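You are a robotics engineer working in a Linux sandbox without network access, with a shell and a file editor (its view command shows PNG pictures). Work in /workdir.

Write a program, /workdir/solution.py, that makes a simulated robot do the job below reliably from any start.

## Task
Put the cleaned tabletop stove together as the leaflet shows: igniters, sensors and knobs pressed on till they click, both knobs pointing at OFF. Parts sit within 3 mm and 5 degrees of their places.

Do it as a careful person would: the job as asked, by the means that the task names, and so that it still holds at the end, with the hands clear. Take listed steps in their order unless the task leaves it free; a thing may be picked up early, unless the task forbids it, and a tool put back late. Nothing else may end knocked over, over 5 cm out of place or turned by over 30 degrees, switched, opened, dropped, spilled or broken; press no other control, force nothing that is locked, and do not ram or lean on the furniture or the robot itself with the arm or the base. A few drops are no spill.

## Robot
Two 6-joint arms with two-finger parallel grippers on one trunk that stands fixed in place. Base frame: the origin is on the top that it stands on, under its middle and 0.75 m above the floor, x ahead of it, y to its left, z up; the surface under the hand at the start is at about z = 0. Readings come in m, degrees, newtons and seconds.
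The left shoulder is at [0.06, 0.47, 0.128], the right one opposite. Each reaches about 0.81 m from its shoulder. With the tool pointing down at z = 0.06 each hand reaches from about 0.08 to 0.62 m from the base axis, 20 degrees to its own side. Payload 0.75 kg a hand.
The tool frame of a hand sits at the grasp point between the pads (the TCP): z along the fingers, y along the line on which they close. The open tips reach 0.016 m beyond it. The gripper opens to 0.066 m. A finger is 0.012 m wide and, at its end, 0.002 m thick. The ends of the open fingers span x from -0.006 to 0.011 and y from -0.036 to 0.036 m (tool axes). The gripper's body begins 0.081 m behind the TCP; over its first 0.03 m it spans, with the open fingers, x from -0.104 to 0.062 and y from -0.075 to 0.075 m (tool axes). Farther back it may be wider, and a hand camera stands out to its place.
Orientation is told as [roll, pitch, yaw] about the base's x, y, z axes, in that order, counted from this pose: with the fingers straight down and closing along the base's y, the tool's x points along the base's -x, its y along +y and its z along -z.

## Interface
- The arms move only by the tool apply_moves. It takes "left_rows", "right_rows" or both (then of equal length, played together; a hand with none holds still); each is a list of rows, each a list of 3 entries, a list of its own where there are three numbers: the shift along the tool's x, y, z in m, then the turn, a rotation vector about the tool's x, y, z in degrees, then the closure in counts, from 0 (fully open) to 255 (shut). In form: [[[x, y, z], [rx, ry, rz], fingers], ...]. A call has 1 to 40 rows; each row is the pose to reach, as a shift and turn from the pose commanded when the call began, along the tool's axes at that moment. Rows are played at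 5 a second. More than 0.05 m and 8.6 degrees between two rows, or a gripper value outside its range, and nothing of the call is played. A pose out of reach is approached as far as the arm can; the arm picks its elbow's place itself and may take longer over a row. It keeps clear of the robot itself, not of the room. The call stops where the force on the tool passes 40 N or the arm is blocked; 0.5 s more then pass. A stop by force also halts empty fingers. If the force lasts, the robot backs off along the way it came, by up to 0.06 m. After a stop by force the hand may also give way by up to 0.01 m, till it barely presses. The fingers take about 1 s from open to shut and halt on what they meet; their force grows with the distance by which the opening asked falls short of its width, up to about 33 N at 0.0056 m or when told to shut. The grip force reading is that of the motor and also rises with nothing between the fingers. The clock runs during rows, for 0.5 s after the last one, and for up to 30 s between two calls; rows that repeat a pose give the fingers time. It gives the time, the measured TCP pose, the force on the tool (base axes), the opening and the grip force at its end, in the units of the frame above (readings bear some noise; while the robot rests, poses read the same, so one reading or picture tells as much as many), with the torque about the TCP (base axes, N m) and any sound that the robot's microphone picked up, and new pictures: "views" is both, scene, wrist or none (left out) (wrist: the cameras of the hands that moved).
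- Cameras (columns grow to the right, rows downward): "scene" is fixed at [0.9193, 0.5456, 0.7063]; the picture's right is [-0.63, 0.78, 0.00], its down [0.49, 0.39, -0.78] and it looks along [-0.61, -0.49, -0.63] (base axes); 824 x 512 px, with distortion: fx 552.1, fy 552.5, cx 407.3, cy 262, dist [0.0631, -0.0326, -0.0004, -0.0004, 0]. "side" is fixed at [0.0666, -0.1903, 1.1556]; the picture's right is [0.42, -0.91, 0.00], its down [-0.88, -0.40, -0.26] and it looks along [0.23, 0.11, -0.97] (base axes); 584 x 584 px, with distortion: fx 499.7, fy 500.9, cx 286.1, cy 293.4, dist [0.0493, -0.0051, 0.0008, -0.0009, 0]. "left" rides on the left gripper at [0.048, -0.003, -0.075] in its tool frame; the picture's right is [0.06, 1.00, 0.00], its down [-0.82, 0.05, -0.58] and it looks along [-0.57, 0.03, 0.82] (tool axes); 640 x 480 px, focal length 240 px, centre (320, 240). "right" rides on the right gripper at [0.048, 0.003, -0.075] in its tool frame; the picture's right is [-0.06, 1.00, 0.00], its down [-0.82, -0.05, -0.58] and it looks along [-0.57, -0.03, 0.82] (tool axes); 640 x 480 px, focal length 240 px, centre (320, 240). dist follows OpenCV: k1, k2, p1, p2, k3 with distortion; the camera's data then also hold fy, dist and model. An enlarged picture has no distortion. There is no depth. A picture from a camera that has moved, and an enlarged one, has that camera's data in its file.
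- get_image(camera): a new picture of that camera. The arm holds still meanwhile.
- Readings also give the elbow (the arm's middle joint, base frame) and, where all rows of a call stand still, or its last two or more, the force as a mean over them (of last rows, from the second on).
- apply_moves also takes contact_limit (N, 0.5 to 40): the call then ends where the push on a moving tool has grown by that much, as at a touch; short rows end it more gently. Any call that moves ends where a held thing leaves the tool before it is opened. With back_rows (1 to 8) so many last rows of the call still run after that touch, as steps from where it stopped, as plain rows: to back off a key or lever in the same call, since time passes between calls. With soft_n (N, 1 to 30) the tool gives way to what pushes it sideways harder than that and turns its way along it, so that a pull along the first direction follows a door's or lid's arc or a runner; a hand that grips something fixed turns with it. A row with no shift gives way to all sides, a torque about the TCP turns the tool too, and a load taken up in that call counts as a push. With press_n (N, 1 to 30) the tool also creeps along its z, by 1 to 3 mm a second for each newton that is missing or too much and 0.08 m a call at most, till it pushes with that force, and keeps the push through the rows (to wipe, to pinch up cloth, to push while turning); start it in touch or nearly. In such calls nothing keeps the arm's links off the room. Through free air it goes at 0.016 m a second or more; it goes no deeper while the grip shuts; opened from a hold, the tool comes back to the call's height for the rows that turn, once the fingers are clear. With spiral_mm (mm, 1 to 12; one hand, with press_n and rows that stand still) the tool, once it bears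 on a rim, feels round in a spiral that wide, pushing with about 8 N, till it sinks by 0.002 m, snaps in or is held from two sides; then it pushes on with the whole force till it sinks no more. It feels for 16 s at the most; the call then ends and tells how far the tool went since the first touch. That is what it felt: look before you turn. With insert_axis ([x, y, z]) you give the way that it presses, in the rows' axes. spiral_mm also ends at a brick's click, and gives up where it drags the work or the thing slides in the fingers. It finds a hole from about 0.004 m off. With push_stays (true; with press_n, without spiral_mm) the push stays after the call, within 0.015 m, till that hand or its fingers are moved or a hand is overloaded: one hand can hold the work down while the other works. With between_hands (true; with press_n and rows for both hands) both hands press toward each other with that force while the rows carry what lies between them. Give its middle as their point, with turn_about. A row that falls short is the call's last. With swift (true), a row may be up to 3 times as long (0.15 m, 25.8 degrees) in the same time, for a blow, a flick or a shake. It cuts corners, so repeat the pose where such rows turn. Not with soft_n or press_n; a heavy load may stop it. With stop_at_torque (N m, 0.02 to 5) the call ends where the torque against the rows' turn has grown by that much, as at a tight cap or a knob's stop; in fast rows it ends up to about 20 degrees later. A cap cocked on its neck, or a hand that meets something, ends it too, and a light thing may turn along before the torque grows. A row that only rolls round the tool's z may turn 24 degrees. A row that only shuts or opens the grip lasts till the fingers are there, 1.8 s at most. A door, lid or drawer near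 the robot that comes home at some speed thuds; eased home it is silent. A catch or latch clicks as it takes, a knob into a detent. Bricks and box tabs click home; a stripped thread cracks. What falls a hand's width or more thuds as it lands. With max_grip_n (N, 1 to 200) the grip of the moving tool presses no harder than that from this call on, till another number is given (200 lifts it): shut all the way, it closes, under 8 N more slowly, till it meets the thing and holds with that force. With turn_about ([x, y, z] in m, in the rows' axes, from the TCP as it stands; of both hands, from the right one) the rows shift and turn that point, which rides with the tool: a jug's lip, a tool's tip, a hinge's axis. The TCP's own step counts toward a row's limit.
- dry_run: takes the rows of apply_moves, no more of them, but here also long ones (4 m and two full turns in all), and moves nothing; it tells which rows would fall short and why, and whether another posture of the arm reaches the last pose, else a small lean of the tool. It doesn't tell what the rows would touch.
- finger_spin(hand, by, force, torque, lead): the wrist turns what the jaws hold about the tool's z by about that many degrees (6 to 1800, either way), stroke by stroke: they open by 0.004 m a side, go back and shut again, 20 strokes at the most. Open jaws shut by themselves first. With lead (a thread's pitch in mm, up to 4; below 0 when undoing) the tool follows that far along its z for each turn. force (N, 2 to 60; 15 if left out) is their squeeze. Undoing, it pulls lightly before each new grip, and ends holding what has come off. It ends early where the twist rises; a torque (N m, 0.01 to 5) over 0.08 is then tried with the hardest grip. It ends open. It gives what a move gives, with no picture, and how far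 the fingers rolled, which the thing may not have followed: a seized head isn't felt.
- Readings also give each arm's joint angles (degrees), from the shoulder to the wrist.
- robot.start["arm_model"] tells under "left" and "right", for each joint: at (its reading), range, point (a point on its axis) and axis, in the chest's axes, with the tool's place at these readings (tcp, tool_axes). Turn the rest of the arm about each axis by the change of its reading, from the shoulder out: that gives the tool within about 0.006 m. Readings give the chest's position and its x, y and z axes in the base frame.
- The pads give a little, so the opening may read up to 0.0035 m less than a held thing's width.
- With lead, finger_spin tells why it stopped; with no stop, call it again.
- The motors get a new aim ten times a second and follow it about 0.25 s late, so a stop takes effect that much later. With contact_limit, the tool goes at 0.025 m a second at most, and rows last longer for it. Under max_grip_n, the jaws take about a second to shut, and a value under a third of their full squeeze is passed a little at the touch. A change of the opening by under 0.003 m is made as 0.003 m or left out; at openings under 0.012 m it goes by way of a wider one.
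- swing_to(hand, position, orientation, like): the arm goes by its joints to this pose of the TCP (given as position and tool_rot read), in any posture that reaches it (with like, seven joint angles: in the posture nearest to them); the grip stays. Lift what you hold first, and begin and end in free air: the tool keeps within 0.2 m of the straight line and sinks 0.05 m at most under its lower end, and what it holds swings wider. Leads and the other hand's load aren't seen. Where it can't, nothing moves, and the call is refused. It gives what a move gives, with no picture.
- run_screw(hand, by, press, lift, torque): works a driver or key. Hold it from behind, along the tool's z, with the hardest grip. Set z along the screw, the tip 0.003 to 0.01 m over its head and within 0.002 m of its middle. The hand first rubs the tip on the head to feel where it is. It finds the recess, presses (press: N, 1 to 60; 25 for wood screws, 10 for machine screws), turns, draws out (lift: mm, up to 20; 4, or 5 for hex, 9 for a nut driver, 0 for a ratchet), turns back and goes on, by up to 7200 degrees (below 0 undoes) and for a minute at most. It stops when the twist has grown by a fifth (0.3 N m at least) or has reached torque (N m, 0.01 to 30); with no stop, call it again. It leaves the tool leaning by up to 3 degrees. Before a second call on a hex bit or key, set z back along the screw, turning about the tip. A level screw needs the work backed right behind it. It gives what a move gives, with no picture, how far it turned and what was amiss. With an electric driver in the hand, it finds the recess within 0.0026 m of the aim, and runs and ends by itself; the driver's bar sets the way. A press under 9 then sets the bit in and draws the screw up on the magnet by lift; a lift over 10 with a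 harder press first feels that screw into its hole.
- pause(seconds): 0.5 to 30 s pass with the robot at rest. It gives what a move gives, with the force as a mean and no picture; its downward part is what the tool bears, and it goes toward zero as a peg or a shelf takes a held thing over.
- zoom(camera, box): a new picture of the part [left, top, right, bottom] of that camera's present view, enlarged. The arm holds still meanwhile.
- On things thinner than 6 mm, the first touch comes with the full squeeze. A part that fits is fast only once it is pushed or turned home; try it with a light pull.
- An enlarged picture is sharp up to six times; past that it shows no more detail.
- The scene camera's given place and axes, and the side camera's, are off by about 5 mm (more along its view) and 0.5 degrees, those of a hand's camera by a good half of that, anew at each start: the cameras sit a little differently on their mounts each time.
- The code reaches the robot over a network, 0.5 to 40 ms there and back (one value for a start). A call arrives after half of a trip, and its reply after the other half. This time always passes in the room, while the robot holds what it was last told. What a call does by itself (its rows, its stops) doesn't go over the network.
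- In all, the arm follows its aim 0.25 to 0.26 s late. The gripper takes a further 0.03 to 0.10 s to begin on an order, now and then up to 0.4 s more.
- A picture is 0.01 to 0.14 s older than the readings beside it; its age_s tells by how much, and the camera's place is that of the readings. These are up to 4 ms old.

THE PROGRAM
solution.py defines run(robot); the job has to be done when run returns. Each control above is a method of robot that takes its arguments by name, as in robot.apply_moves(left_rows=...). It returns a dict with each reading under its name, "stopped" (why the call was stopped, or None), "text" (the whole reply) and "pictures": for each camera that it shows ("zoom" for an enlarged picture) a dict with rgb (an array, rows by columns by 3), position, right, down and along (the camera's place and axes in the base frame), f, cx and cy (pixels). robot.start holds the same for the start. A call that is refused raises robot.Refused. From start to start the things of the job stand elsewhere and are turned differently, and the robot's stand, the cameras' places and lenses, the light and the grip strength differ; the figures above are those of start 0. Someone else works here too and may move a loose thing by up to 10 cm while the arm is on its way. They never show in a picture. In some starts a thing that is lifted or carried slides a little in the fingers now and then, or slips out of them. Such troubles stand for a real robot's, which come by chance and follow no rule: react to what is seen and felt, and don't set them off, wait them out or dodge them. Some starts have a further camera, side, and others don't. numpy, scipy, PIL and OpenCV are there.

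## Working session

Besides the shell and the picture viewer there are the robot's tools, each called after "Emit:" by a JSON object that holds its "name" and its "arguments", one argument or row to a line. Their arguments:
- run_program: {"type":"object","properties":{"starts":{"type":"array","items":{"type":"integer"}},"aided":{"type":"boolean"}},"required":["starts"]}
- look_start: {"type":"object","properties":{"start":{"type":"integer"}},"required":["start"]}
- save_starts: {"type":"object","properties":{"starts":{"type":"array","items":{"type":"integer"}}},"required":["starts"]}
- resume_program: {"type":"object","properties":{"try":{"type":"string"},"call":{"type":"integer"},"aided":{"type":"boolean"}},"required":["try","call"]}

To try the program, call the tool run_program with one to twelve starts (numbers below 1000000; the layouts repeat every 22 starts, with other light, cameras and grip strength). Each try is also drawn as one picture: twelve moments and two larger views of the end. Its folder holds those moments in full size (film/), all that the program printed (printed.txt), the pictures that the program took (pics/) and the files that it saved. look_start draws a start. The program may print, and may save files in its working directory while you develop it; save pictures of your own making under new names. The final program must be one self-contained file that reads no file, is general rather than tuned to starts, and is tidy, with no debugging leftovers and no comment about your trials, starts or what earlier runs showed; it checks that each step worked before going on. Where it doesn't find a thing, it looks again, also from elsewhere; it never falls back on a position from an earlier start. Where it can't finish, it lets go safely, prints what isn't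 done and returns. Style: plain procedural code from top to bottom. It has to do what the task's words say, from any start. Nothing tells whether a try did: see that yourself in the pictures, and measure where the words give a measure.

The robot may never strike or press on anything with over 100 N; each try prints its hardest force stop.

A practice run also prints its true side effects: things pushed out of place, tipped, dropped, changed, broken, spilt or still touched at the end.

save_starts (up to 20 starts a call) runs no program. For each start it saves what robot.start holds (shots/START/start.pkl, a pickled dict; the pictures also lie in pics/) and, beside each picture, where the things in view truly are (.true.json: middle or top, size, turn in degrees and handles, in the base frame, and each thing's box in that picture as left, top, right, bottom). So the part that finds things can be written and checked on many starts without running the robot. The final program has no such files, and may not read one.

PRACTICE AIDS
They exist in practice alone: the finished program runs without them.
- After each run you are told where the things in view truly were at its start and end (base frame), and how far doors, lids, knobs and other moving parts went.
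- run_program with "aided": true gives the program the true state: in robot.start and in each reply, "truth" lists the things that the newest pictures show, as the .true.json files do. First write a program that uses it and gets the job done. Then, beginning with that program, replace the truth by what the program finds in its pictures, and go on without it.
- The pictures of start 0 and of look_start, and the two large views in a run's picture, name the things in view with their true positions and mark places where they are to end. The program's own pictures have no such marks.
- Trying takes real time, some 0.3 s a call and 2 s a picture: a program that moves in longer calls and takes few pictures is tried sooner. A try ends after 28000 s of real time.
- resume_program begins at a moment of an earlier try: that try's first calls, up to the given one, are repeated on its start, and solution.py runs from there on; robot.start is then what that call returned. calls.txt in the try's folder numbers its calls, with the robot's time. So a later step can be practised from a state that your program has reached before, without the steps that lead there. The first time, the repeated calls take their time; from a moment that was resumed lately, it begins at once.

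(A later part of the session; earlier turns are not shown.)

Emit:
{"name": "run_program", "arguments": {
  "starts": [88,89,90,91,92,93],
  "aided": true
}}

```text
start 88: the program ran to its end; ended at 2186 s after 1072 calls; force stops 0; side effects: none; picture: runs/025_start88/film.png
truly, at the start (base frame, m): drip ring middle [0.502, 0.245, 0.008], turned -85.0 degrees; large burner base middle [0.244, 0.388, 0.014], turned -118.0 degrees; large flame ring middle [0.341, 0.398, 0.008], turned -87.0 degrees; large burner cap middle [0.323, 0.48, 0.007], turned -78.0 degrees; pan support middle [0.268, 0.241, 0.034], turned -89.0 degrees; knob bezel middle [0.122, 0.071, 0.004], turned -58.0 degrees; drip ring middle [0.527, -0.347, 0.008], turned -93.0 degrees; small burner base middle [0.277, -0.49, 0.014], turned -106.0 degrees; small flame ring middle [0.357, -0.485, 0.008], turned -74.0 degrees; small burner cap middle [0.443, -0.473, 0.007], turned -85.0 degrees; pan support middle [0.205, -0.351, 0.034], turned -95.0 degrees; knob bezel middle [0.325, -0.337, 0.004], turned -101.0 degrees; igniter middle [0.183, -0.075, 0.017], turned -176.0 degrees; flame sensor middle [0.186, 0.012, 0.017], turned -143.0 degrees; stove knob middle [0.213, 0.071, 0.013], turned -121.0 degrees; igniter middle [0.246, -0.048, 0.017], turned -175.0 degrees
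truly, at the end (base frame, m): drip ring middle [0.428, 0.036, 0.066], turned -87.0 degrees; large burner base middle [0.428, 0.037, 0.077], turned -178.0 degrees; large flame ring middle [0.429, 0.036, 0.093], turned -162.0 degrees; large burner cap middle [0.429, 0.036, 0.102], turned -124.0 degrees; pan support middle [0.428, 0.034, 0.092], turned -180.0 degrees; knob bezel middle [0.31, -0.147, 0.062], turned -166.0 degrees; drip ring middle [0.429, -0.147, 0.066], turned -66.0 degrees; small burner base middle [0.428, -0.147, 0.077], turned 26.0 degrees; small flame ring middle [0.429, -0.147, 0.093], turned 1.0 degrees; small burner cap middle [0.429, -0.147, 0.102], turned -40.0 degrees; pan support middle [0.429, -0.146, 0.092], turned -90.0 degrees; knob bezel middle [0.31, 0.036, 0.062], turned -103.0 degrees; igniter middle [0.402, -0.119, 0.08], turned -84.0 degrees; flame sensor middle [0.402, 0.009, 0.08], turned -165.0 degrees; stove knob middle [0.31, 0.037, 0.079], turned -90.0 degrees; igniter middle [0.402, 0.065, 0.08], turned 138.0 degrees
pan support: the held thing left the tool
bezel: the held thing left the tool
The stove is put together.

start 89: the program ran to its end; ended at 443 s after 213 calls; force stops 0; side effects: gs igniter0 on the floor; picture: runs/025_start89/film.png
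truly, at the start (base frame, m): drip ring middle [0.515, 0.246, 0.008], turned -101.0 degrees; large burner base middle [0.241, 0.37, 0.014], turned -92.0 degrees; large flame ring middle [0.337, 0.4, 0.008], turned -72.0 degrees; large burner cap middle [0.209, 0.449, 0.007], turned -77.0 degrees; pan support middle [0.27, 0.238, 0.034], turned -94.0 degrees; knob bezel middle [0.226, 0.131, 0.004], turned -89.0 degrees; drip ring middle [0.558, -0.351, 0.008], turned -93.0 degrees; small burner base middle [0.331, -0.475, 0.014], turned -60.0 degrees; small flame ring middle [0.412, -0.354, 0.008], turned -108.0 degrees; small burner cap middle [0.458, -0.509, 0.007], turned -92.0 degrees; pan support middle [0.295, -0.343, 0.034], turned -90.0 degrees; knob bezel middle [0.227, -0.186, 0.004], turned -70.0 degrees; igniter middle [0.231, -0.113, 0.017], turned -144.0 degrees; flame sensor middle [0.218, 0.013, 0.017], turned -150.0 degrees; stove knob middle [0.186, 0.072, 0.013], turned -102.0 degrees; igniter middle [0.234, -0.045, 0.017], turned 144.0 degrees
truly, at the end (base frame, m): drip ring middle [0.515, 0.246, 0.008], turned -101.0 degrees; large burner base middle [0.241, 0.37, 0.014], turned -92.0 degrees; large flame ring middle [0.337, 0.4, 0.008], turned -72.0 degrees; large burner cap middle [0.209, 0.449, 0.007], turned -77.0 degrees; pan support middle [0.27, 0.238, 0.034], turned -94.0 degrees; knob bezel middle [0.226, 0.131, 0.004], turned -89.0 degrees; drip ring middle [0.558, -0.351, 0.008], turned -93.0 degrees; small burner base middle [0.331, -0.475, 0.014], turned -60.0 degrees; small flame ring middle [0.412, -0.354, 0.008], turned -108.0 degrees; small burner cap middle [0.458, -0.509, 0.007], turned -92.0 degrees; pan support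 middle [0.295, -0.343, 0.034], turned -90.0 degrees; knob bezel middle [0.227, -0.186, 0.004], turned -70.0 degrees; igniter middle [0.157, -0.566, -0.744], turned -126.0 degrees; flame sensor middle [0.402, 0.009, 0.08], turned -165.0 degrees; stove knob middle [0.186, 0.072, 0.013], turned -102.0 degrees; igniter middle [0.402, 0.065, 0.08], turned 172.0 degrees
igniter: the held thing left the tool
igniter: there is no room to grip it
igniter: there is no room to grip it
igniter: there is no room to grip it
igniter: there is no room to grip it
igniter: there is no room to grip it
igniter: there is no room to grip it
igniter: there is no room to grip it
igniter: there is no room to grip it
Stopped: the igniter could not be fitted. Not fitted: igniter, drip ring, drip ring, large burner base, small burner base, large flame ring, small flame ring, large burner cap, small burner cap, pan support, pan support, bezel, bezel, knob, knob.

start 90: the program ran to its end; ended at 13158 s after 3856 calls; force stops 0; side effects: none; picture: runs/025_start90/film.png
truly, at the start (base frame, m): drip ring middle [0.531, 0.245, 0.008], turned -90.0 degrees; large burner base middle [0.218, 0.376, 0.014], turned -113.0 degrees; large flame ring middle [0.344, 0.271, 0.008], turned -109.0 degrees; large burner cap middle [0.347, 0.501, 0.007], turned -97.0 degrees; pan support middle [0.201, 0.236, 0.034], turned -89.0 degrees; knob bezel middle [0.142, 0.023, 0.004], turned -89.0 degrees; drip ring middle [0.508, -0.352, 0.008], turned -86.0 degrees; small burner base middle [0.241, -0.505, 0.014], turned -103.0 degrees; small flame ring middle [0.37, -0.488, 0.008], turned -118.0 degrees; small burner cap middle [0.48, -0.462, 0.007], turned -87.0 degrees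; pan support middle [0.29, -0.36, 0.034], turned -93.0 degrees; knob bezel middle [0.167, -0.239, 0.004], turned -59.0 degrees; igniter middle [0.239, -0.027, 0.017], turned -164.0 degrees; flame sensor middle [0.195, 0.011, 0.017], turned -166.0 degrees; stove knob middle [0.213, 0.069, 0.013], turned -117.0 degrees; igniter middle [0.255, -0.121, 0.017], turned 171.0 degrees
truly, at the end (base frame, m): drip ring middle [0.531, 0.245, 0.008], turned -90.0 degrees; large burner base middle [0.218, 0.376, 0.014], turned -113.0 degrees; large flame ring middle [0.344, 0.271, 0.008], turned -109.0 degrees; large burner cap middle [0.347, 0.501, 0.007], turned -97.0 degrees; pan support middle [0.201, 0.236, 0.034], turned -89.0 degrees; knob bezel middle [0.142, 0.023, 0.004], turned -89.0 degrees; drip ring middle [0.508, -0.352, 0.008], turned -86.0 degrees; small burner base middle [0.241, -0.505, 0.014], turned -103.0 degrees; small flame ring middle [0.37, -0.488, 0.008], turned -118.0 degrees; small burner cap middle [0.48, -0.462, 0.007], turned -87.0 degrees; pan support middle [0.29, -0.36, 0.034], turned -93.0 degrees; knob bezel middle [0.167, -0.239, 0.004], turned -59.0 degrees; igniter middle [0.243, -0.057, 0.006], turned 167.0 degrees; flame sensor middle [0.402, -0.175, 0.08], turned 30.0 degrees; stove knob middle [0.213, 0.069, 0.013], turned -117.0 degrees; igniter middle [0.255, -0.121, 0.017], turned 171.0 degrees
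flame sensor: the held thing left the tool
igniter: the held thing left the tool
igniter: the arm fell short
igniter: the arm fell short
igniter: the arm fell short
igniter: the arm fell short
igniter: the arm fell short
igniter: the arm fell short
igniter: the arm fell short
igniter: the arm fell short
igniter: the arm fell short
Stopped: the igniter could not be fitted. Not fitted: igniter, igniter, drip ring, drip ring, large burner base, small burner base, large flame ring, small flame ring, large burner cap, small burner cap, pan support, pan support, bezel, bezel, knob, knob.

start 91: the program ran to its end; ended at 6867 s after 1800 calls; force stops 0; side effects: none; picture: runs/025_start91/film.png
truly, at the start (base frame, m): drip ring middle [0.461, 0.146, 0.008], turned -84.0 degrees; large burner base middle [0.142, 0.203, 0.014], turned -73.0 degrees; large flame ring middle [0.332, 0.263, 0.008], turned -89.0 degrees; large burner cap middle [0.277, 0.36, 0.007], turned -121.0 degrees; pan support middle [0.295, 0.133, 0.034], turned -90.0 degrees; knob bezel middle [0.202, 0.025, 0.004], turned -76.0 degrees; drip ring middle [0.535, -0.472, 0.008], turned -85.0 degrees; small burner base middle [0.195, -0.58, 0.014], turned -121.0 degrees; small flame ring middle [0.347, -0.602, 0.008], turned -96.0 degrees; small burner cap middle [0.425, -0.578, 0.007], turned -93.0 degrees; pan support middle [0.27, -0.458, 0.034], turned -88.0 degrees; knob bezel middle [0.126, -0.208, 0.004], turned -69.0 degrees; igniter middle [0.247, -0.123, 0.017], turned 154.0 degrees; flame sensor middle [0.188, -0.084, 0.017], turned 179.0 degrees; stove knob middle [0.238, -0.046, 0.013], turned -125.0 degrees; igniter middle [0.249, -0.188, 0.017], turned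 169.0 degrees
truly, at the end (base frame, m): drip ring middle [0.461, 0.146, 0.008], turned -84.0 degrees; large burner base middle [0.142, 0.203, 0.014], turned -73.0 degrees; large flame ring middle [0.332, 0.263, 0.008], turned -89.0 degrees; large burner cap middle [0.277, 0.36, 0.007], turned -121.0 degrees; pan support middle [0.295, 0.133, 0.034], turned -90.0 degrees; knob bezel middle [0.202, 0.025, 0.004], turned -76.0 degrees; drip ring middle [0.535, -0.472, 0.008], turned -85.0 degrees; small burner base middle [0.195, -0.58, 0.014], turned -121.0 degrees; small flame ring middle [0.347, -0.602, 0.008], turned -96.0 degrees; small burner cap middle [0.425, -0.578, 0.007], turned -93.0 degrees; pan support middle [0.27, -0.458, 0.034], turned -88.0 degrees; knob bezel middle [0.126, -0.208, 0.004], turned -69.0 degrees; igniter middle [0.247, -0.123, 0.017], turned 154.0 degrees; flame sensor middle [0.161, -0.104, 0.006], turned 152.0 degrees; stove knob middle [0.238, -0.046, 0.013], turned -125.0 degrees; igniter middle [0.249, -0.188, 0.017], turned 169.0 degrees
flame sensor: the held thing left the tool
flame sensor: the arm fell short
flame sensor: the arm fell short
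flame sensor: the arm fell short
flame sensor: the arm fell short
flame sensor: the arm fell short
flame sensor: the arm fell short
flame sensor: the arm fell short
flame sensor: the arm fell short
Stopped: the flame sensor could not be fitted. Not fitted: flame sensor, flame sensor, igniter, igniter, drip ring, drip ring, large burner base, small burner base, large flame ring, small flame ring, large burner cap, small burner cap, pan support, pan support, bezel, bezel, knob, knob.

start 92: the program ran to its end; ended at 1605 s after 814 calls; force stops 0; side effects: none; picture: runs/025_start92/film.png
truly, at the start (base frame, m): drip ring middle [0.465, 0.233, 0.008], turned -90.0 degrees; large burner base middle [0.17, 0.273, 0.014], turned -74.0 degrees; large flame ring middle [0.327, 0.391, 0.008], turned -84.0 degrees; large burner cap middle [0.271, 0.476, 0.007], turned -72.0 degrees; pan support middle [0.307, 0.241, 0.034], turned -91.0 degrees; knob bezel middle [0.146, 0.042, 0.004], turned -69.0 degrees; drip ring middle [0.508, -0.367, 0.008], turned -102.0 degrees; small burner base middle [0.163, -0.352, 0.014], turned -115.0 degrees; small flame ring middle [0.335, -0.487, 0.008], turned -97.0 degrees; small burner cap middle [0.488, -0.492, 0.007], turned -89.0 degrees; pan support middle [0.285, -0.347, 0.034], turned -86.0 degrees; knob bezel middle [0.21, -0.224, 0.004], turned -99.0 degrees; igniter middle [0.232, -0.023, 0.017], turned 169.0 degrees; flame sensor middle [0.184, -0.027, 0.017], turned -179.0 degrees; stove knob middle [0.223, 0.06, 0.013], turned -159.0 degrees; igniter middle [0.257, -0.126, 0.017], turned -165.0 degrees
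truly, at the end (base frame, m): drip ring middle [0.428, 0.036, 0.066], turned -78.0 degrees; large burner base middle [0.428, 0.037, 0.077], turned -163.0 degrees; large flame ring middle [0.428, 0.038, 0.093], turned -159.0 degrees; large burner cap middle [0.427, 0.038, 0.102], turned -132.0 degrees; pan support middle [0.428, 0.037, 0.092], turned 90.0 degrees; knob bezel middle [0.31, -0.146, 0.062], turned -90.0 degrees; drip ring middle [0.427, -0.148, 0.066], turned -70.0 degrees; small burner base middle [0.428, -0.148, 0.077], turned -145.0 degrees; small flame ring middle [0.427, -0.148, 0.093], turned 10.0 degrees; small burner cap middle [0.427, -0.149, 0.102], turned -14.0 degrees; pan support middle [0.428, -0.149, 0.092], turned -1.0 degrees; knob bezel middle [0.31, 0.036, 0.062], turned -130.0 degrees; igniter middle [0.402, 0.065, 0.08], turned -145.0 degrees; flame sensor middle [0.402, 0.009, 0.08], turned 166.0 degrees; stove knob middle [0.31, 0.037, 0.079], turned -90.0 degrees; igniter middle [0.402, -0.119, 0.08], turned -30.0 degrees
drip ring: the held thing left the tool
large burner base: the held thing left the tool
large flame ring: the held thing left the tool
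bezel: the held thing left the tool
The stove is put together.

start 93: the program ran to its end; ended at 748 s after 390 calls; force stops 0; side effects: none; picture: runs/025_start93/film.png
truly, at the start (base frame, m): drip ring middle [0.532, 0.252, 0.008], turned -87.0 degrees; large burner base middle [0.165, 0.312, 0.014], turned -112.0 degrees; large flame ring middle [0.343, 0.353, 0.008], turned -97.0 degrees; large burner cap middle [0.213, 0.476, 0.007], turned -108.0 degrees; pan support middle [0.296, 0.234, 0.034], turned -90.0 degrees; knob bezel middle [0.17, 0.133, 0.004], turned -97.0 degrees; drip ring middle [0.497, -0.346, 0.008], turned -89.0 degrees; small burner base middle [0.22, -0.498, 0.014], turned -90.0 degrees; small flame ring middle [0.427, -0.479, 0.008], turned -89.0 degrees; small burner cap middle [0.509, -0.463, 0.007], turned -66.0 degrees; pan support middle [0.266, -0.361, 0.034], turned -91.0 degrees; knob bezel middle [0.111, -0.122, 0.004], turned -58.0 degrees; igniter middle [0.251, -0.146, 0.017], turned 145.0 degrees; flame sensor middle [0.188, -0.023, 0.017], turned 180.0 degrees; stove knob middle [0.179, 0.058, 0.013], turned -143.0 degrees; igniter middle [0.24, -0.186, 0.017], turned -165.0 degrees
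truly, at the end (base frame, m): drip ring middle [0.429, 0.036, 0.066], turned -71.0 degrees; large burner base middle [0.428, 0.037, 0.077], turned 144.0 degrees; large flame ring middle [0.428, 0.037, 0.093], turned 159.0 degrees; large burner cap middle [0.213, 0.476, 0.007], turned -108.0 degrees; pan support middle [0.296, 0.234, 0.034], turned -90.0 degrees; knob bezel middle [0.17, 0.133, 0.004], turned -97.0 degrees; drip ring middle [0.429, -0.147, 0.066], turned -69.0 degrees; small burner base middle [0.428, -0.148, 0.077], turned -89.0 degrees; small flame ring middle [0.375, -0.494, 0.008], turned -55.0 degrees; small burner cap middle [0.509, -0.463, 0.007], turned -66.0 degrees; pan support middle [0.266, -0.361, 0.034], turned -91.0 degrees; knob bezel middle [0.111, -0.122, 0.004], turned -58.0 degrees; igniter middle [0.402, 0.065, 0.08], turned -140.0 degrees; flame sensor middle [0.402, 0.009, 0.08], turned 165.0 degrees; stove knob middle [0.179, 0.058, 0.013], turned -143.0 degrees; igniter middle [0.402, -0.119, 0.08], turned -45.0 degrees
drip ring: the held thing left the tool
small flame ring: the held thing left the tool
small flame ring: there is no room to grip it
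small flame ring: there is no room to grip it
small flame ring: there is no room to grip it
small flame ring: there is no room to grip it
small flame ring: there is no room to grip it
small flame ring: there is no room to grip it
small flame ring: there is no room to grip it
small flame ring: there is no room to grip it
small flame ring: there is no room to grip it
Stopped: the small flame ring could not be fitted. Not fitted: small flame ring, large burner cap, small burner cap, pan support, pan support, bezel, bezel, knob, knob.
```

```bash
cd /workdir; for s in 88 89 90 91 92 93; do echo "--- $s"; grep -E "DROP|closely|truth|aside|TROUBLE|MOVED" runs/025_start$s/dbg.txt | cut -c1-210 | awk 'NR<=26' ; done
```

```text
--- 88
572 DROP pan support 6 21 [ 0.245 -0.32   0.134] from [ 0.202 -0.353 -0.001]
573 TROUBLE pan support the held thing left the tool
583 closely pan support [95, 96, 97] [ 0.246 -0.319  0.03 ] 0.106 0.87 [ 0.203 -0.348 -0.   ] 0
589 closely pan support [98, 99, 100] [ 0.203 -0.348  0.005] 0.02 0.69 [ 0.203 -0.347 -0.001] 0
589   truth True [([0.428, 0.034, 0.092], 0), ([0.206, -0.346, 0.034], 0)]
629 DROP bezel 10 16 [0.314 0.034 0.114] from [ 0.124  0.069 -0.   ]
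630 TROUBLE bezel the held thing left the tool
640 closely bezel [107, 108, 109] [0.313 0.033 0.03 ] 0.081 0.85 [ 0.25   0.05  -0.001] 0
640 closely bezel [] [0.25  0.05  0.003] 0.02 0
640   truth False []
647 closely bezel [110, 111] [0.313 0.033 0.03 ] 0.081 0.88 [0.25  0.052 0.011] 167
649 closely bezel [112] [0.251 0.051 0.007] 0.02 0
649   truth False []
655 closely bezel [113, 114] [0.26 0.04 0.03] 0.081 0.95 [ 0.25   0.05  -0.001] 1
655 closely bezel [] [0.25  0.05  0.003] 0.02 0
655   truth False []
661 closely bezel [115, 116, 117] [0.38 0.04 0.03] 0.081 0.5 [0.366 0.052 0.078] 77
667 closely bezel [118, 119, 120] [0.362 0.053 0.079] 0.02 0.47 [0.366 0.06  0.076] 83
667   truth False []
673 closely bezel [121, 122, 123] [0.26 0.16 0.03] 0.081 0.42 [0.282 0.086 0.044] 85
677 closely bezel [124, 125] [0.278 0.086 0.045] 0.02 0.42 [0.257 0.064 0.02 ] 114
677   truth False []
683 closely bezel [126, 127, 128] [0.38 0.16 0.03] 0.081 0.51 [0.389 0.1   0.074] 73
689 closely bezel [129, 130, 131] [0.391 0.097 0.075] 0.02 0.47 [0.379 0.078 0.08 ] 92
689   truth False []
697 closely bezel [132, 133, 134] [ 0.26 -0.12  0.03] 0.081 0.4 [ 0.216 -0.143  0.02 ] 154
--- 89
152 DROP igniter 15 19 [ 0.401 -0.119  0.104] from [ 0.229 -0.114  0.002]
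153 TROUBLE igniter the held thing left the tool
163 closely igniter [38, 39, 40] [ 0.401 -0.12   0.03 ] 0.073 0.77 [ 0.386 -0.119  0.063] 91
169 closely igniter [41, 42, 43] [ 0.37  -0.112  0.063] 0.02 0.81 [ 0.386 -0.118  0.063] 89
169   truth True [([0.372, -0.111, 0.064], 90), ([0.402, 0.065, 0.08], 0)]
169 =aside= igniter right 7.0 pitch 64 [ 0.386 -0.118  0.063] to [ 0.248 -0.554  0.003] tilt 26
205 closely igniter [46, 47, 48] [ 0.248 -0.555  0.03 ] 0.073 0.39 [ 0.317 -0.475  0.025] 44
211 closely igniter [49, 50, 51] [ 0.316 -0.487  0.037] 0.02 0.56 [ 0.334 -0.468  0.002] 29
211   truth True [([0.157, -0.566, -0.744], 90), ([0.402, 0.065, 0.08], 0)]
211 TROUBLE igniter there is no room to grip it
211 TROUBLE igniter there is no room to grip it
211 TROUBLE igniter there is no room to grip it
211 TROUBLE igniter there is no room to grip it
211 TROUBLE igniter there is no room to grip it
211 TROUBLE igniter there is no room to grip it
211 TROUBLE igniter there is no room to grip it
211 TROUBLE igniter there is no room to grip it
--- 90
63 DROP flame sensor 15 16 [0.419 0.008 0.109] from [0.209 0.012 0.001]
64 TROUBLE flame sensor the held thing left the tool
75 closely flame sensor [25, 26, 27] [0.418 0.008 0.03 ] 0.073 0.8 [ 0.395 -0.017  0.066] 91
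81 closely flame sensor [28, 29, 30] [ 0.405 -0.03   0.065] 0.02 0.79 [ 0.395 -0.017  0.065] 91
81   truth True [([0.392, -0.03, 0.064], 90)]
81 =aside= flame sensor right 9.8 pitch 40 [ 0.395 -0.017  0.065] to [ 0.461 -0.55   0.   ] tilt 2
119 closely flame sensor [33, 34, 35] [ 0.46 -0.55  0.03] 0.073 0.85 [ 0.459 -0.549  0.002] 0
125 closely flame sensor [36, 37, 38] [ 0.459 -0.549  0.019] 0.02 0.88 [ 0.46  -0.549  0.002] 0
125   truth True [([0.447, -0.549, 0.017], 0)]
193 DROP igniter 4 22 [ 0.268 -0.022  0.102] from [ 0.252 -0.028  0.004]
194 TROUBLE igniter the held thing left the tool
204 closely igniter [49, 50] [ 0.268 -0.022  0.03 ] 0.073 0.86 [ 0.261 -0.039  0.007] 88
204 closely igniter [] [ 0.257 -0.056  0.007] 0.02 0
204   truth False [([0.243, -0.057, 0.006], 90), ([0.255, -0.121, 0.017], 0)]
211 closely igniter [51, 52] [ 0.268 -0.022  0.03 ] 0.073 0.91 [ 0.261 -0.041  0.008] 92
213 closely igniter [53] [ 0.257 -0.058  0.007] 0.02 0
213   truth False [([0.243, -0.057, 0.006], 90), ([0.255, -0.121, 0.017], 0)]
217 closely igniter [54, 55] [0.26 0.04 0.03] 0.073 0.81 [ 0.255 -0.065  0.005] 63
219 closely igniter [56] [ 0.258 -0.05   0.013] 0.02 0
219   truth False [([0.243, -0.057, 0.006], 90), ([0.255, -0.121, 0.017], 0)]
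227 closely igniter [57, 58, 59] [ 0.26 -0.12  0.03] 0.073 0.97 [ 0.26  -0.039  0.007] 87
227 closely igniter [] [ 0.257 -0.056  0.007] 0.02 0
227   truth False [([0.243, -0.057, 0.006], 90), ([0.255, -0.121, 0.017], 0)]
235 closely igniter [60, 61, 62] [0.38 0.04 0.03] 0.073 0.45 [0.407 0.038 0.081] 125
241 closely igniter [63, 64, 65] [0.42  0.043 0.071] 0.02 0.43 [0.416 0.046 0.094] 152
241   truth False [([0.243, -0.057, 0.006], 90), ([0.255, -0.121, 0.017], 0)]
--- 91
65 DROP flame sensor 12 17 [ 0.398 -0.096  0.107] from [ 0.184 -0.085  0.001]
66 TROUBLE flame sensor the held thing left the tool
76 closely flame sensor [26, 27, 28] [ 0.398 -0.095  0.03 ] 0.073 0.65 [ 0.366 -0.089  0.063] 89
82 closely flame sensor [29, 30, 31] [ 0.379 -0.101  0.063] 0.02 0.69 [ 0.366 -0.089  0.063] 88
82   truth True [([0.383, -0.098, 0.064], 90)]
82 =aside= flame sensor right 13.2 pitch 80 [ 0.366 -0.089  0.063] to [ 0.157 -0.098  0.004] tilt 42
121 closely flame sensor [34] [ 0.158 -0.096  0.03 ] 0.073 0
121   truth False [([0.161, -0.104, 0.006], 90)]
125 closely flame sensor [35] [ 0.158 -0.096  0.03 ] 0.073 0
125   truth False [([0.161, -0.104, 0.006], 90)]
129 closely flame sensor [36] [ 0.14 -0.12  0.03] 0.073 0
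129   truth False [([0.161, -0.104, 0.006], 90)]
135 closely flame sensor [37, 38, 39] [ 0.26 -0.12  0.03] 0.073 0.18 [ 0.177 -0.121  0.035] 131
135   truth False [([0.161, -0.104, 0.006], 90)]
139 closely flame sensor [40] [0.14 0.04 0.03] 0.073 0
139   truth False [([0.161, -0.104, 0.006], 90)]
145 closely flame sensor [41, 42] [ 0.14 -0.24  0.03] 0.073 -0.05 [ 0.162 -0.157  0.041] 32
145   truth False [([0.161, -0.104, 0.006], 90)]
151 closely flame sensor [43, 44] [0.26 0.04 0.03] 0.073 -0.01 [0.324 0.035 0.011] 87
151   truth False [([0.161, -0.104, 0.006], 90)]
159 closely flame sensor [45, 46, 47] [ 0.26 -0.24  0.03] 0.073 -0.0 [ 0.26  -0.238  0.028] 134
159   truth False [([0.161, -0.104, 0.006], 90)]
165 closely flame sensor [48, 49, 50] [ 0.38 -0.12  0.03] 0.073 0.01 [ 0.466 -0.089  0.091] 53
165   truth False [([0.161, -0.104, 0.006], 90)]
171 closely flame sensor [51, 52] [0.14 0.16 0.03] 0.073 0.01 [0.051 0.085 0.002] 54
171   truth False [([0.161, -0.104, 0.006], 90)]
--- 92
185 DROP drip ring 19 22 [0.424 0.039 0.116] from [ 0.462  0.236 -0.002]
186 TROUBLE drip ring the held thing left the tool
196 closely drip ring [42, 43, 44] [0.424 0.039 0.03 ] 0.103 0.8 [0.425 0.039 0.057] 0
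202 closely drip ring [45, 46, 47] [0.425 0.039 0.064] 0.02 0.83 [0.425 0.039 0.057] 0
202   truth True [([0.428, 0.036, 0.066], 0), ([0.508, -0.367, 0.008], 0)]
202 =aside= drip ring left 2.3 pitch -8 [0.425 0.039 0.057] to [0.48 0.25 0.  ] tilt 0
238 closely drip ring [50, 51, 52] [0.479 0.249 0.03 ] 0.103 0.93 [ 0.478  0.249 -0.002] 1
244 closely drip ring [53, 54, 55] [0.478 0.249 0.006] 0.02 0.92 [ 0.478  0.249 -0.002] 0
244   truth True [([0.481, 0.246, 0.008], 0), ([0.508, -0.367, 0.008], 0)]
307 DROP large burner base 9 25 [0.236 0.18  0.122] from [ 0.167  0.275 -0.   ]
308 TROUBLE large burner base the held thing left the tool
317 closely large burner base [66, 67, 68] [0.237 0.18  0.03 ] 0.084 0.84 [ 0.19   0.197 -0.001] 2
321 closely large burner base [69, 70] [0.191 0.197 0.022] 0.02 0.83 [ 0.19   0.197 -0.001] 2
321   truth True [([0.194, 0.195, 0.014], 0)]
392 DROP large flame ring 3 25 [0.324 0.393 0.119] from [ 0.323  0.394 -0.001]
393 TROUBLE large flame ring the held thing left the tool
402 closely large flame ring [81, 82, 83] [0.324 0.393 0.03 ] 0.084 0.79 [ 0.324  0.393 -0.001] 1
408 closely large flame ring [84, 85, 86] [0.324 0.394 0.01 ] 0.02 0.8 [ 0.324  0.393 -0.002] 1
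408   truth True [([0.328, 0.391, 0.008], 0)]
576 DROP bezel 8 31 [0.175 0.05  0.103] from [ 0.143  0.045 -0.001]
577 TROUBLE bezel the held thing left the tool
585 closely bezel [113, 114] [0.176 0.049 0.03 ] 0.081 1.0 [0.164 0.044 0.011] 167
587 closely bezel [115] [0.164 0.045 0.007] 0.02 0
587   truth False []
592 closely bezel [116] [0.176 0.049 0.03 ] 0.081 0
592   truth False []
--- 93
228 DROP drip ring 5 20 [ 0.493 -0.322  0.123] from [ 0.495 -0.344 -0.002]
229 TROUBLE drip ring the held thing left the tool
239 closely drip ring [48, 49, 50] [ 0.493 -0.322  0.03 ] 0.103 0.94 [ 0.5   -0.345 -0.002] 0
243 closely drip ring [51, 52] [ 0.5   -0.345  0.005] 0.02 0.91 [ 0.5   -0.345 -0.002] 0
243   truth True [([0.429, 0.036, 0.066], 0), ([0.502, -0.346, 0.008], 0)]
360 DROP small flame ring 4 23 [ 0.425 -0.477  0.119] from [ 0.425 -0.477 -0.001]
361 TROUBLE small flame ring the held thing left the tool
370 closely small flame ring [71, 72, 73] [ 0.425 -0.477  0.03 ] 0.081 0.67 [ 0.373 -0.493 -0.009] 2
376 closely small flame ring [74, 75, 76] [ 0.374 -0.493  0.002] 0.02 0.49 [ 0.374 -0.492 -0.008] 2
376   truth False [([0.375, -0.494, 0.008], 180)]
376 closely small flame ring [] [ 0.425 -0.477  0.03 ] 0.081 0
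376   truth False [([0.375, -0.494, 0.008], 180)]
382 closely small flame ring [77, 78, 79] [ 0.38 -0.48  0.03] 0.081 0.56 [ 0.373 -0.493 -0.008] 2
388 closely small flame ring [80, 81, 82] [ 0.374 -0.493  0.003] 0.02 0.65 [ 0.374 -0.492 -0.008] 2
388   truth True [([0.375, -0.494, 0.008], 180)]
388 TROUBLE small flame ring there is no room to grip it
388 TROUBLE small flame ring there is no room to grip it
388 TROUBLE small flame ring there is no room to grip it
388 TROUBLE small flame ring there is no room to grip it
388 TROUBLE small flame ring there is no room to grip it
388 TROUBLE small flame ring there is no room to grip it
388 TROUBLE small flame ring there is no room to grip it
388 TROUBLE small flame ring there is no room to grip it
388 TROUBLE small flame ring there is no room to grip it
```

```bash
cd /workdir && for d in runs/01[0-9]_* runs/020_* runs/022_* runs/023_* runs/025_*; do [ -f $d/dbg.txt ] && grep -H -B1 "TROUBLE.*left the\|TROUBLE.*slip\|TROUBLE.*shifted" $d/dbg.txt | grep -A1 -v DROP | grep TROUBLE | grep -v "^runs/025" | cut -c1-140; done; echo; ls -d runs/01[0-9]_* runs/020_* runs/022_* runs/023_* | wc -l; python3 tmp/st.py 025 | cut -c1-220; cat tmp/rest.py tmp/sl.py
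```

```text
runs/020_start2/dbg.txt:301 TROUBLE large flame ring stopped in row 13 (left hand): the held thing left the tool; the commanded pose is now 
runs/022_start46/dbg.txt:391 TROUBLE large burner cap stopped in row 6 (left hand): the held thing left the tool; the commanded pose is now 
runs/022_start55/dbg.txt:451 TROUBLE bezel stopped in row 10 (left hand): the held thing left the tool; the commanded pose is now the measur
runs/022_start57/dbg.txt:366 TROUBLE large burner cap stopped in row 5 (left hand): the held thing left the tool; the commanded pose is now 
runs/023_start69/dbg.txt:409 TROUBLE pan support stopped in row 7 (right hand): the held thing left the tool; the commanded pose is now the 
runs/023_start71/dbg.txt:384 TROUBLE large burner cap stopped in row 12 (left hand): the held thing left the tool; the commanded pose is now
runs/023_start71/dbg.txt:399 TROUBLE large burner cap stopped in row 24 (left hand): the held thing left the tool; the commanded pose is now
runs/023_start75/dbg.txt:393 TROUBLE pan support it has shifted in the fingers

52
flame sensor  n10 retries 0 | hand share 0.79 min 0.71 | rest z 2.0±0.4 [1.4 2.7] | check 0.75 min 0.70 off 0.6 max 0.9 | press 18 max 22, again 0
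igniter       n7 retries 3 | hand share 0.73 min 0.66 | rest z 2.4±0.6 [1.5 3.2] | check 0.82 min 0.74 off 0.5 max 1.1 | press 17 max 19, again 0
drip ring     n6 retries 0 | hand share 0.80 min 0.70 | rest z -0.5±0.5 [-1.2 0.3] | check 0.82 min 0.68 off 0.9 max 1.1 
burner base   n6 retries 2 | hand share 0.85 min 0.71 | rest z 0.0±0.3 [-0.3 0.7] | check 0.86 min 0.80 off 0.4 max 0.8 
flame ring    n5 retries 0 | hand share 0.87 min 0.80 | rest z 0.7±1.0 [-0.4 2.5] | check 0.86 min 0.75 off 1.4 max 1.7 
burner cap    n4 retries 0 | hand share 0.92 min 0.90 | rest z 0.6±0.9 [-0.4 2.0] | check 0.95 min 0.91 off 1.7 max 2.1 
pan support   n4 retries 0 | hand share 0.77 min 0.70 | rest z -0.3±0.6 [-1.0 0.4] | check 0.74 min 0.62 off 1.4 max 2.0 
bezel         n4 retries 1 | hand share 0.88 min 0.82 | rest z -0.1±0.2 [-0.4 0.2] | check 0.99 min 0.98 off 0.7 max 1.2 
knob          n4 retries 0 | hand share 0.89 min 0.88 | rest z 1.1±0.2 [0.8 1.3] | check 0.90 min 0.86 off 0.8 max 1.2 | press 20 max 21, again 0
025/88 141 igniter r 0 rests [9.5, 9.0, 9.2, 9.2, 9.4, 9.6, 9.4, 9.6, 9.4, 9.5, 9.5, 9.1, 8.7, 1.9] hand [(40, 0.7, 0.7, 2.9, -0.0)]  1
025/88 348 large burner base l -16 rests [13.7, -0.3] hand [(65, 0.88, 0.3, 0.5, 0.3)]  
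025/88 392 small burner base r 0 rests [14.1, 0.0] hand [(70, 0.84, -0.6, 0.7, -0.9)]  
025/88 559 pan support r -8 rests [] hand []   pan support the held thing left the tool
025/88 617 bezel l 16 rests [] hand []   bezel the held thing left the tool
025/88 938 bezel r 8 rests [6.7, 6.5, 5.7, 6.5, 6.7, -0.2] hand [(235, 0.82, 2.0, 0.3, 0.3)]  
025/89 140 igniter r 0 rests [-0.2] hand []   igniter the held thing left the tool igniter there is no room to grip it igniter there is no room to grip it igniter there is no room to grip it igniter there is no room to g
025/90 52 flame sensor r -16 rests [2.7] hand []   flame sensor the held thing left the tool
025/90 181 igniter l -8 rests [] hand []   igniter the held thing left the tool igniter the arm fell short igniter the arm fell short igniter the arm fell short igniter the arm fell short igniter the arm fell short ignit
025/91 54 flame sensor r 0 rests [-0.2] hand []   flame sensor the held thing left the tool flame sensor the arm fell short flame sensor the arm fell short flame sensor the arm fell short flame sensor the arm fell short 
025/92 135 igniter r 8 rests [11.1, 2.7] hand [(37, 0.84, -1.7, 1.1, -0.1)]  1
025/92 172 drip ring l 0 rests [0.3] hand []   drip ring the held thing left the tool
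025/92 294 large burner base l -16 rests [] hand []   large burner base the held thing left the tool
025/92 380 large flame ring l -16 rests [] hand []   large flame ring the held thing left the tool
025/92 564 bezel l 8 rests [] hand []   bezel the held thing left the tool
025/93 132 igniter r 0 rests [10.4, 8.5, 10.1, 1.5] hand [(37, 0.71, 0.1, 0.7, -0.4)]  1
025/93 216 drip ring r 0 rests [] hand []   drip ring the held thing left the tool
025/93 348 small flame ring r 0 rests [] hand []   small flame ring the held thing left the tool small flame ring there is no room to grip it small flame ring there is no room to grip it small flame ring there is no room
[(-30, 1), (-16, 13), (-8, 7), (0, 22), (8, 7)]
import sys,glob,re,collections,numpy as np
S=collections.defaultdict(list)
for d in sorted(sum([glob.glob('/workdir/runs/%s_*'%r) for r in sys.argv[1:]],[])):
    cur=None
    for l in open(d+'/dbg.txt'):
        m=re.match(r'\d+ == (.*) (left|right) (\S+) pitch (\S+)',l)
        if m: cur=m.group(1); low=[]; rest=None
        g=[np.array(x.split(),float) for x in re.findall(r'\[([-\d. e]*?)\]',l)]
        if cur and ' lowered ' in l: low.append(g[0])
        if cur and ' rests ' in l: rest=g[0]; S[cur,'rest'].append(g[0])
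        if cur and ' check ' in l and rest is not None: S[cur,'check'].append(g[0]); S[cur,'take'].append(low[0]); rest=None
for (k,w),v in sorted(S.items()):
    v=np.array(v); print('%-18s %-5s n%3d  z mean %.1f sd %.1f min %.1f max %.1f | xy rms %.1f max %.1f'%(k,w,len(v),v[:,2].mean(),v[:,2].std(),v[:,2].min(),v[:,2].max(),np.sqrt((v[:,:2]**2).sum(1).mean()),np.hypot(*v[:,:2].T).max()))
import sys,glob,re,collections,numpy as np
S=collections.defaultdict(list)
for d in sorted(sum([glob.glob('/workdir/runs/%s_*'%r) for r in sys.argv[1:]],[])):
    cur=None; ev=[]
    for l in open(d+'/dbg.txt'):
        m=re.match(r'\d+ == (.*) (left|right) (\S+) pitch (\S+)',l)
        if m: cur=m.groups(); first=True
        if cur and ' gap ' in l: F=l.split()[-1]
        if cur and 'left the tool' in l and 'TROUBLE' in l: ev.append('DROP %s row %s p%s'%(cur[0],re.search(r'row (\d+)',l).group(1),cur[3])); S[cur[0]].append(99)
        if cur and 'in hand' in l and first:
            first=False; a,b=[np.array(x.split(),float) for x in re.findall(r'\[(.*?)\]',l)]
            z=a[2]-(48*np.radians(b[1]) if 'pan' in cur[0] else 0); S[cur[0]].append(z)
            if z>1.6: ev.append('%s %.1f'%(cur[0],z))
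    print(d[-12:],F,'; '.join(ev))
for k,v in S.items(): v=np.array(v); print(k,len(v),np.round(np.sort(v[v>1.6]),1))
```

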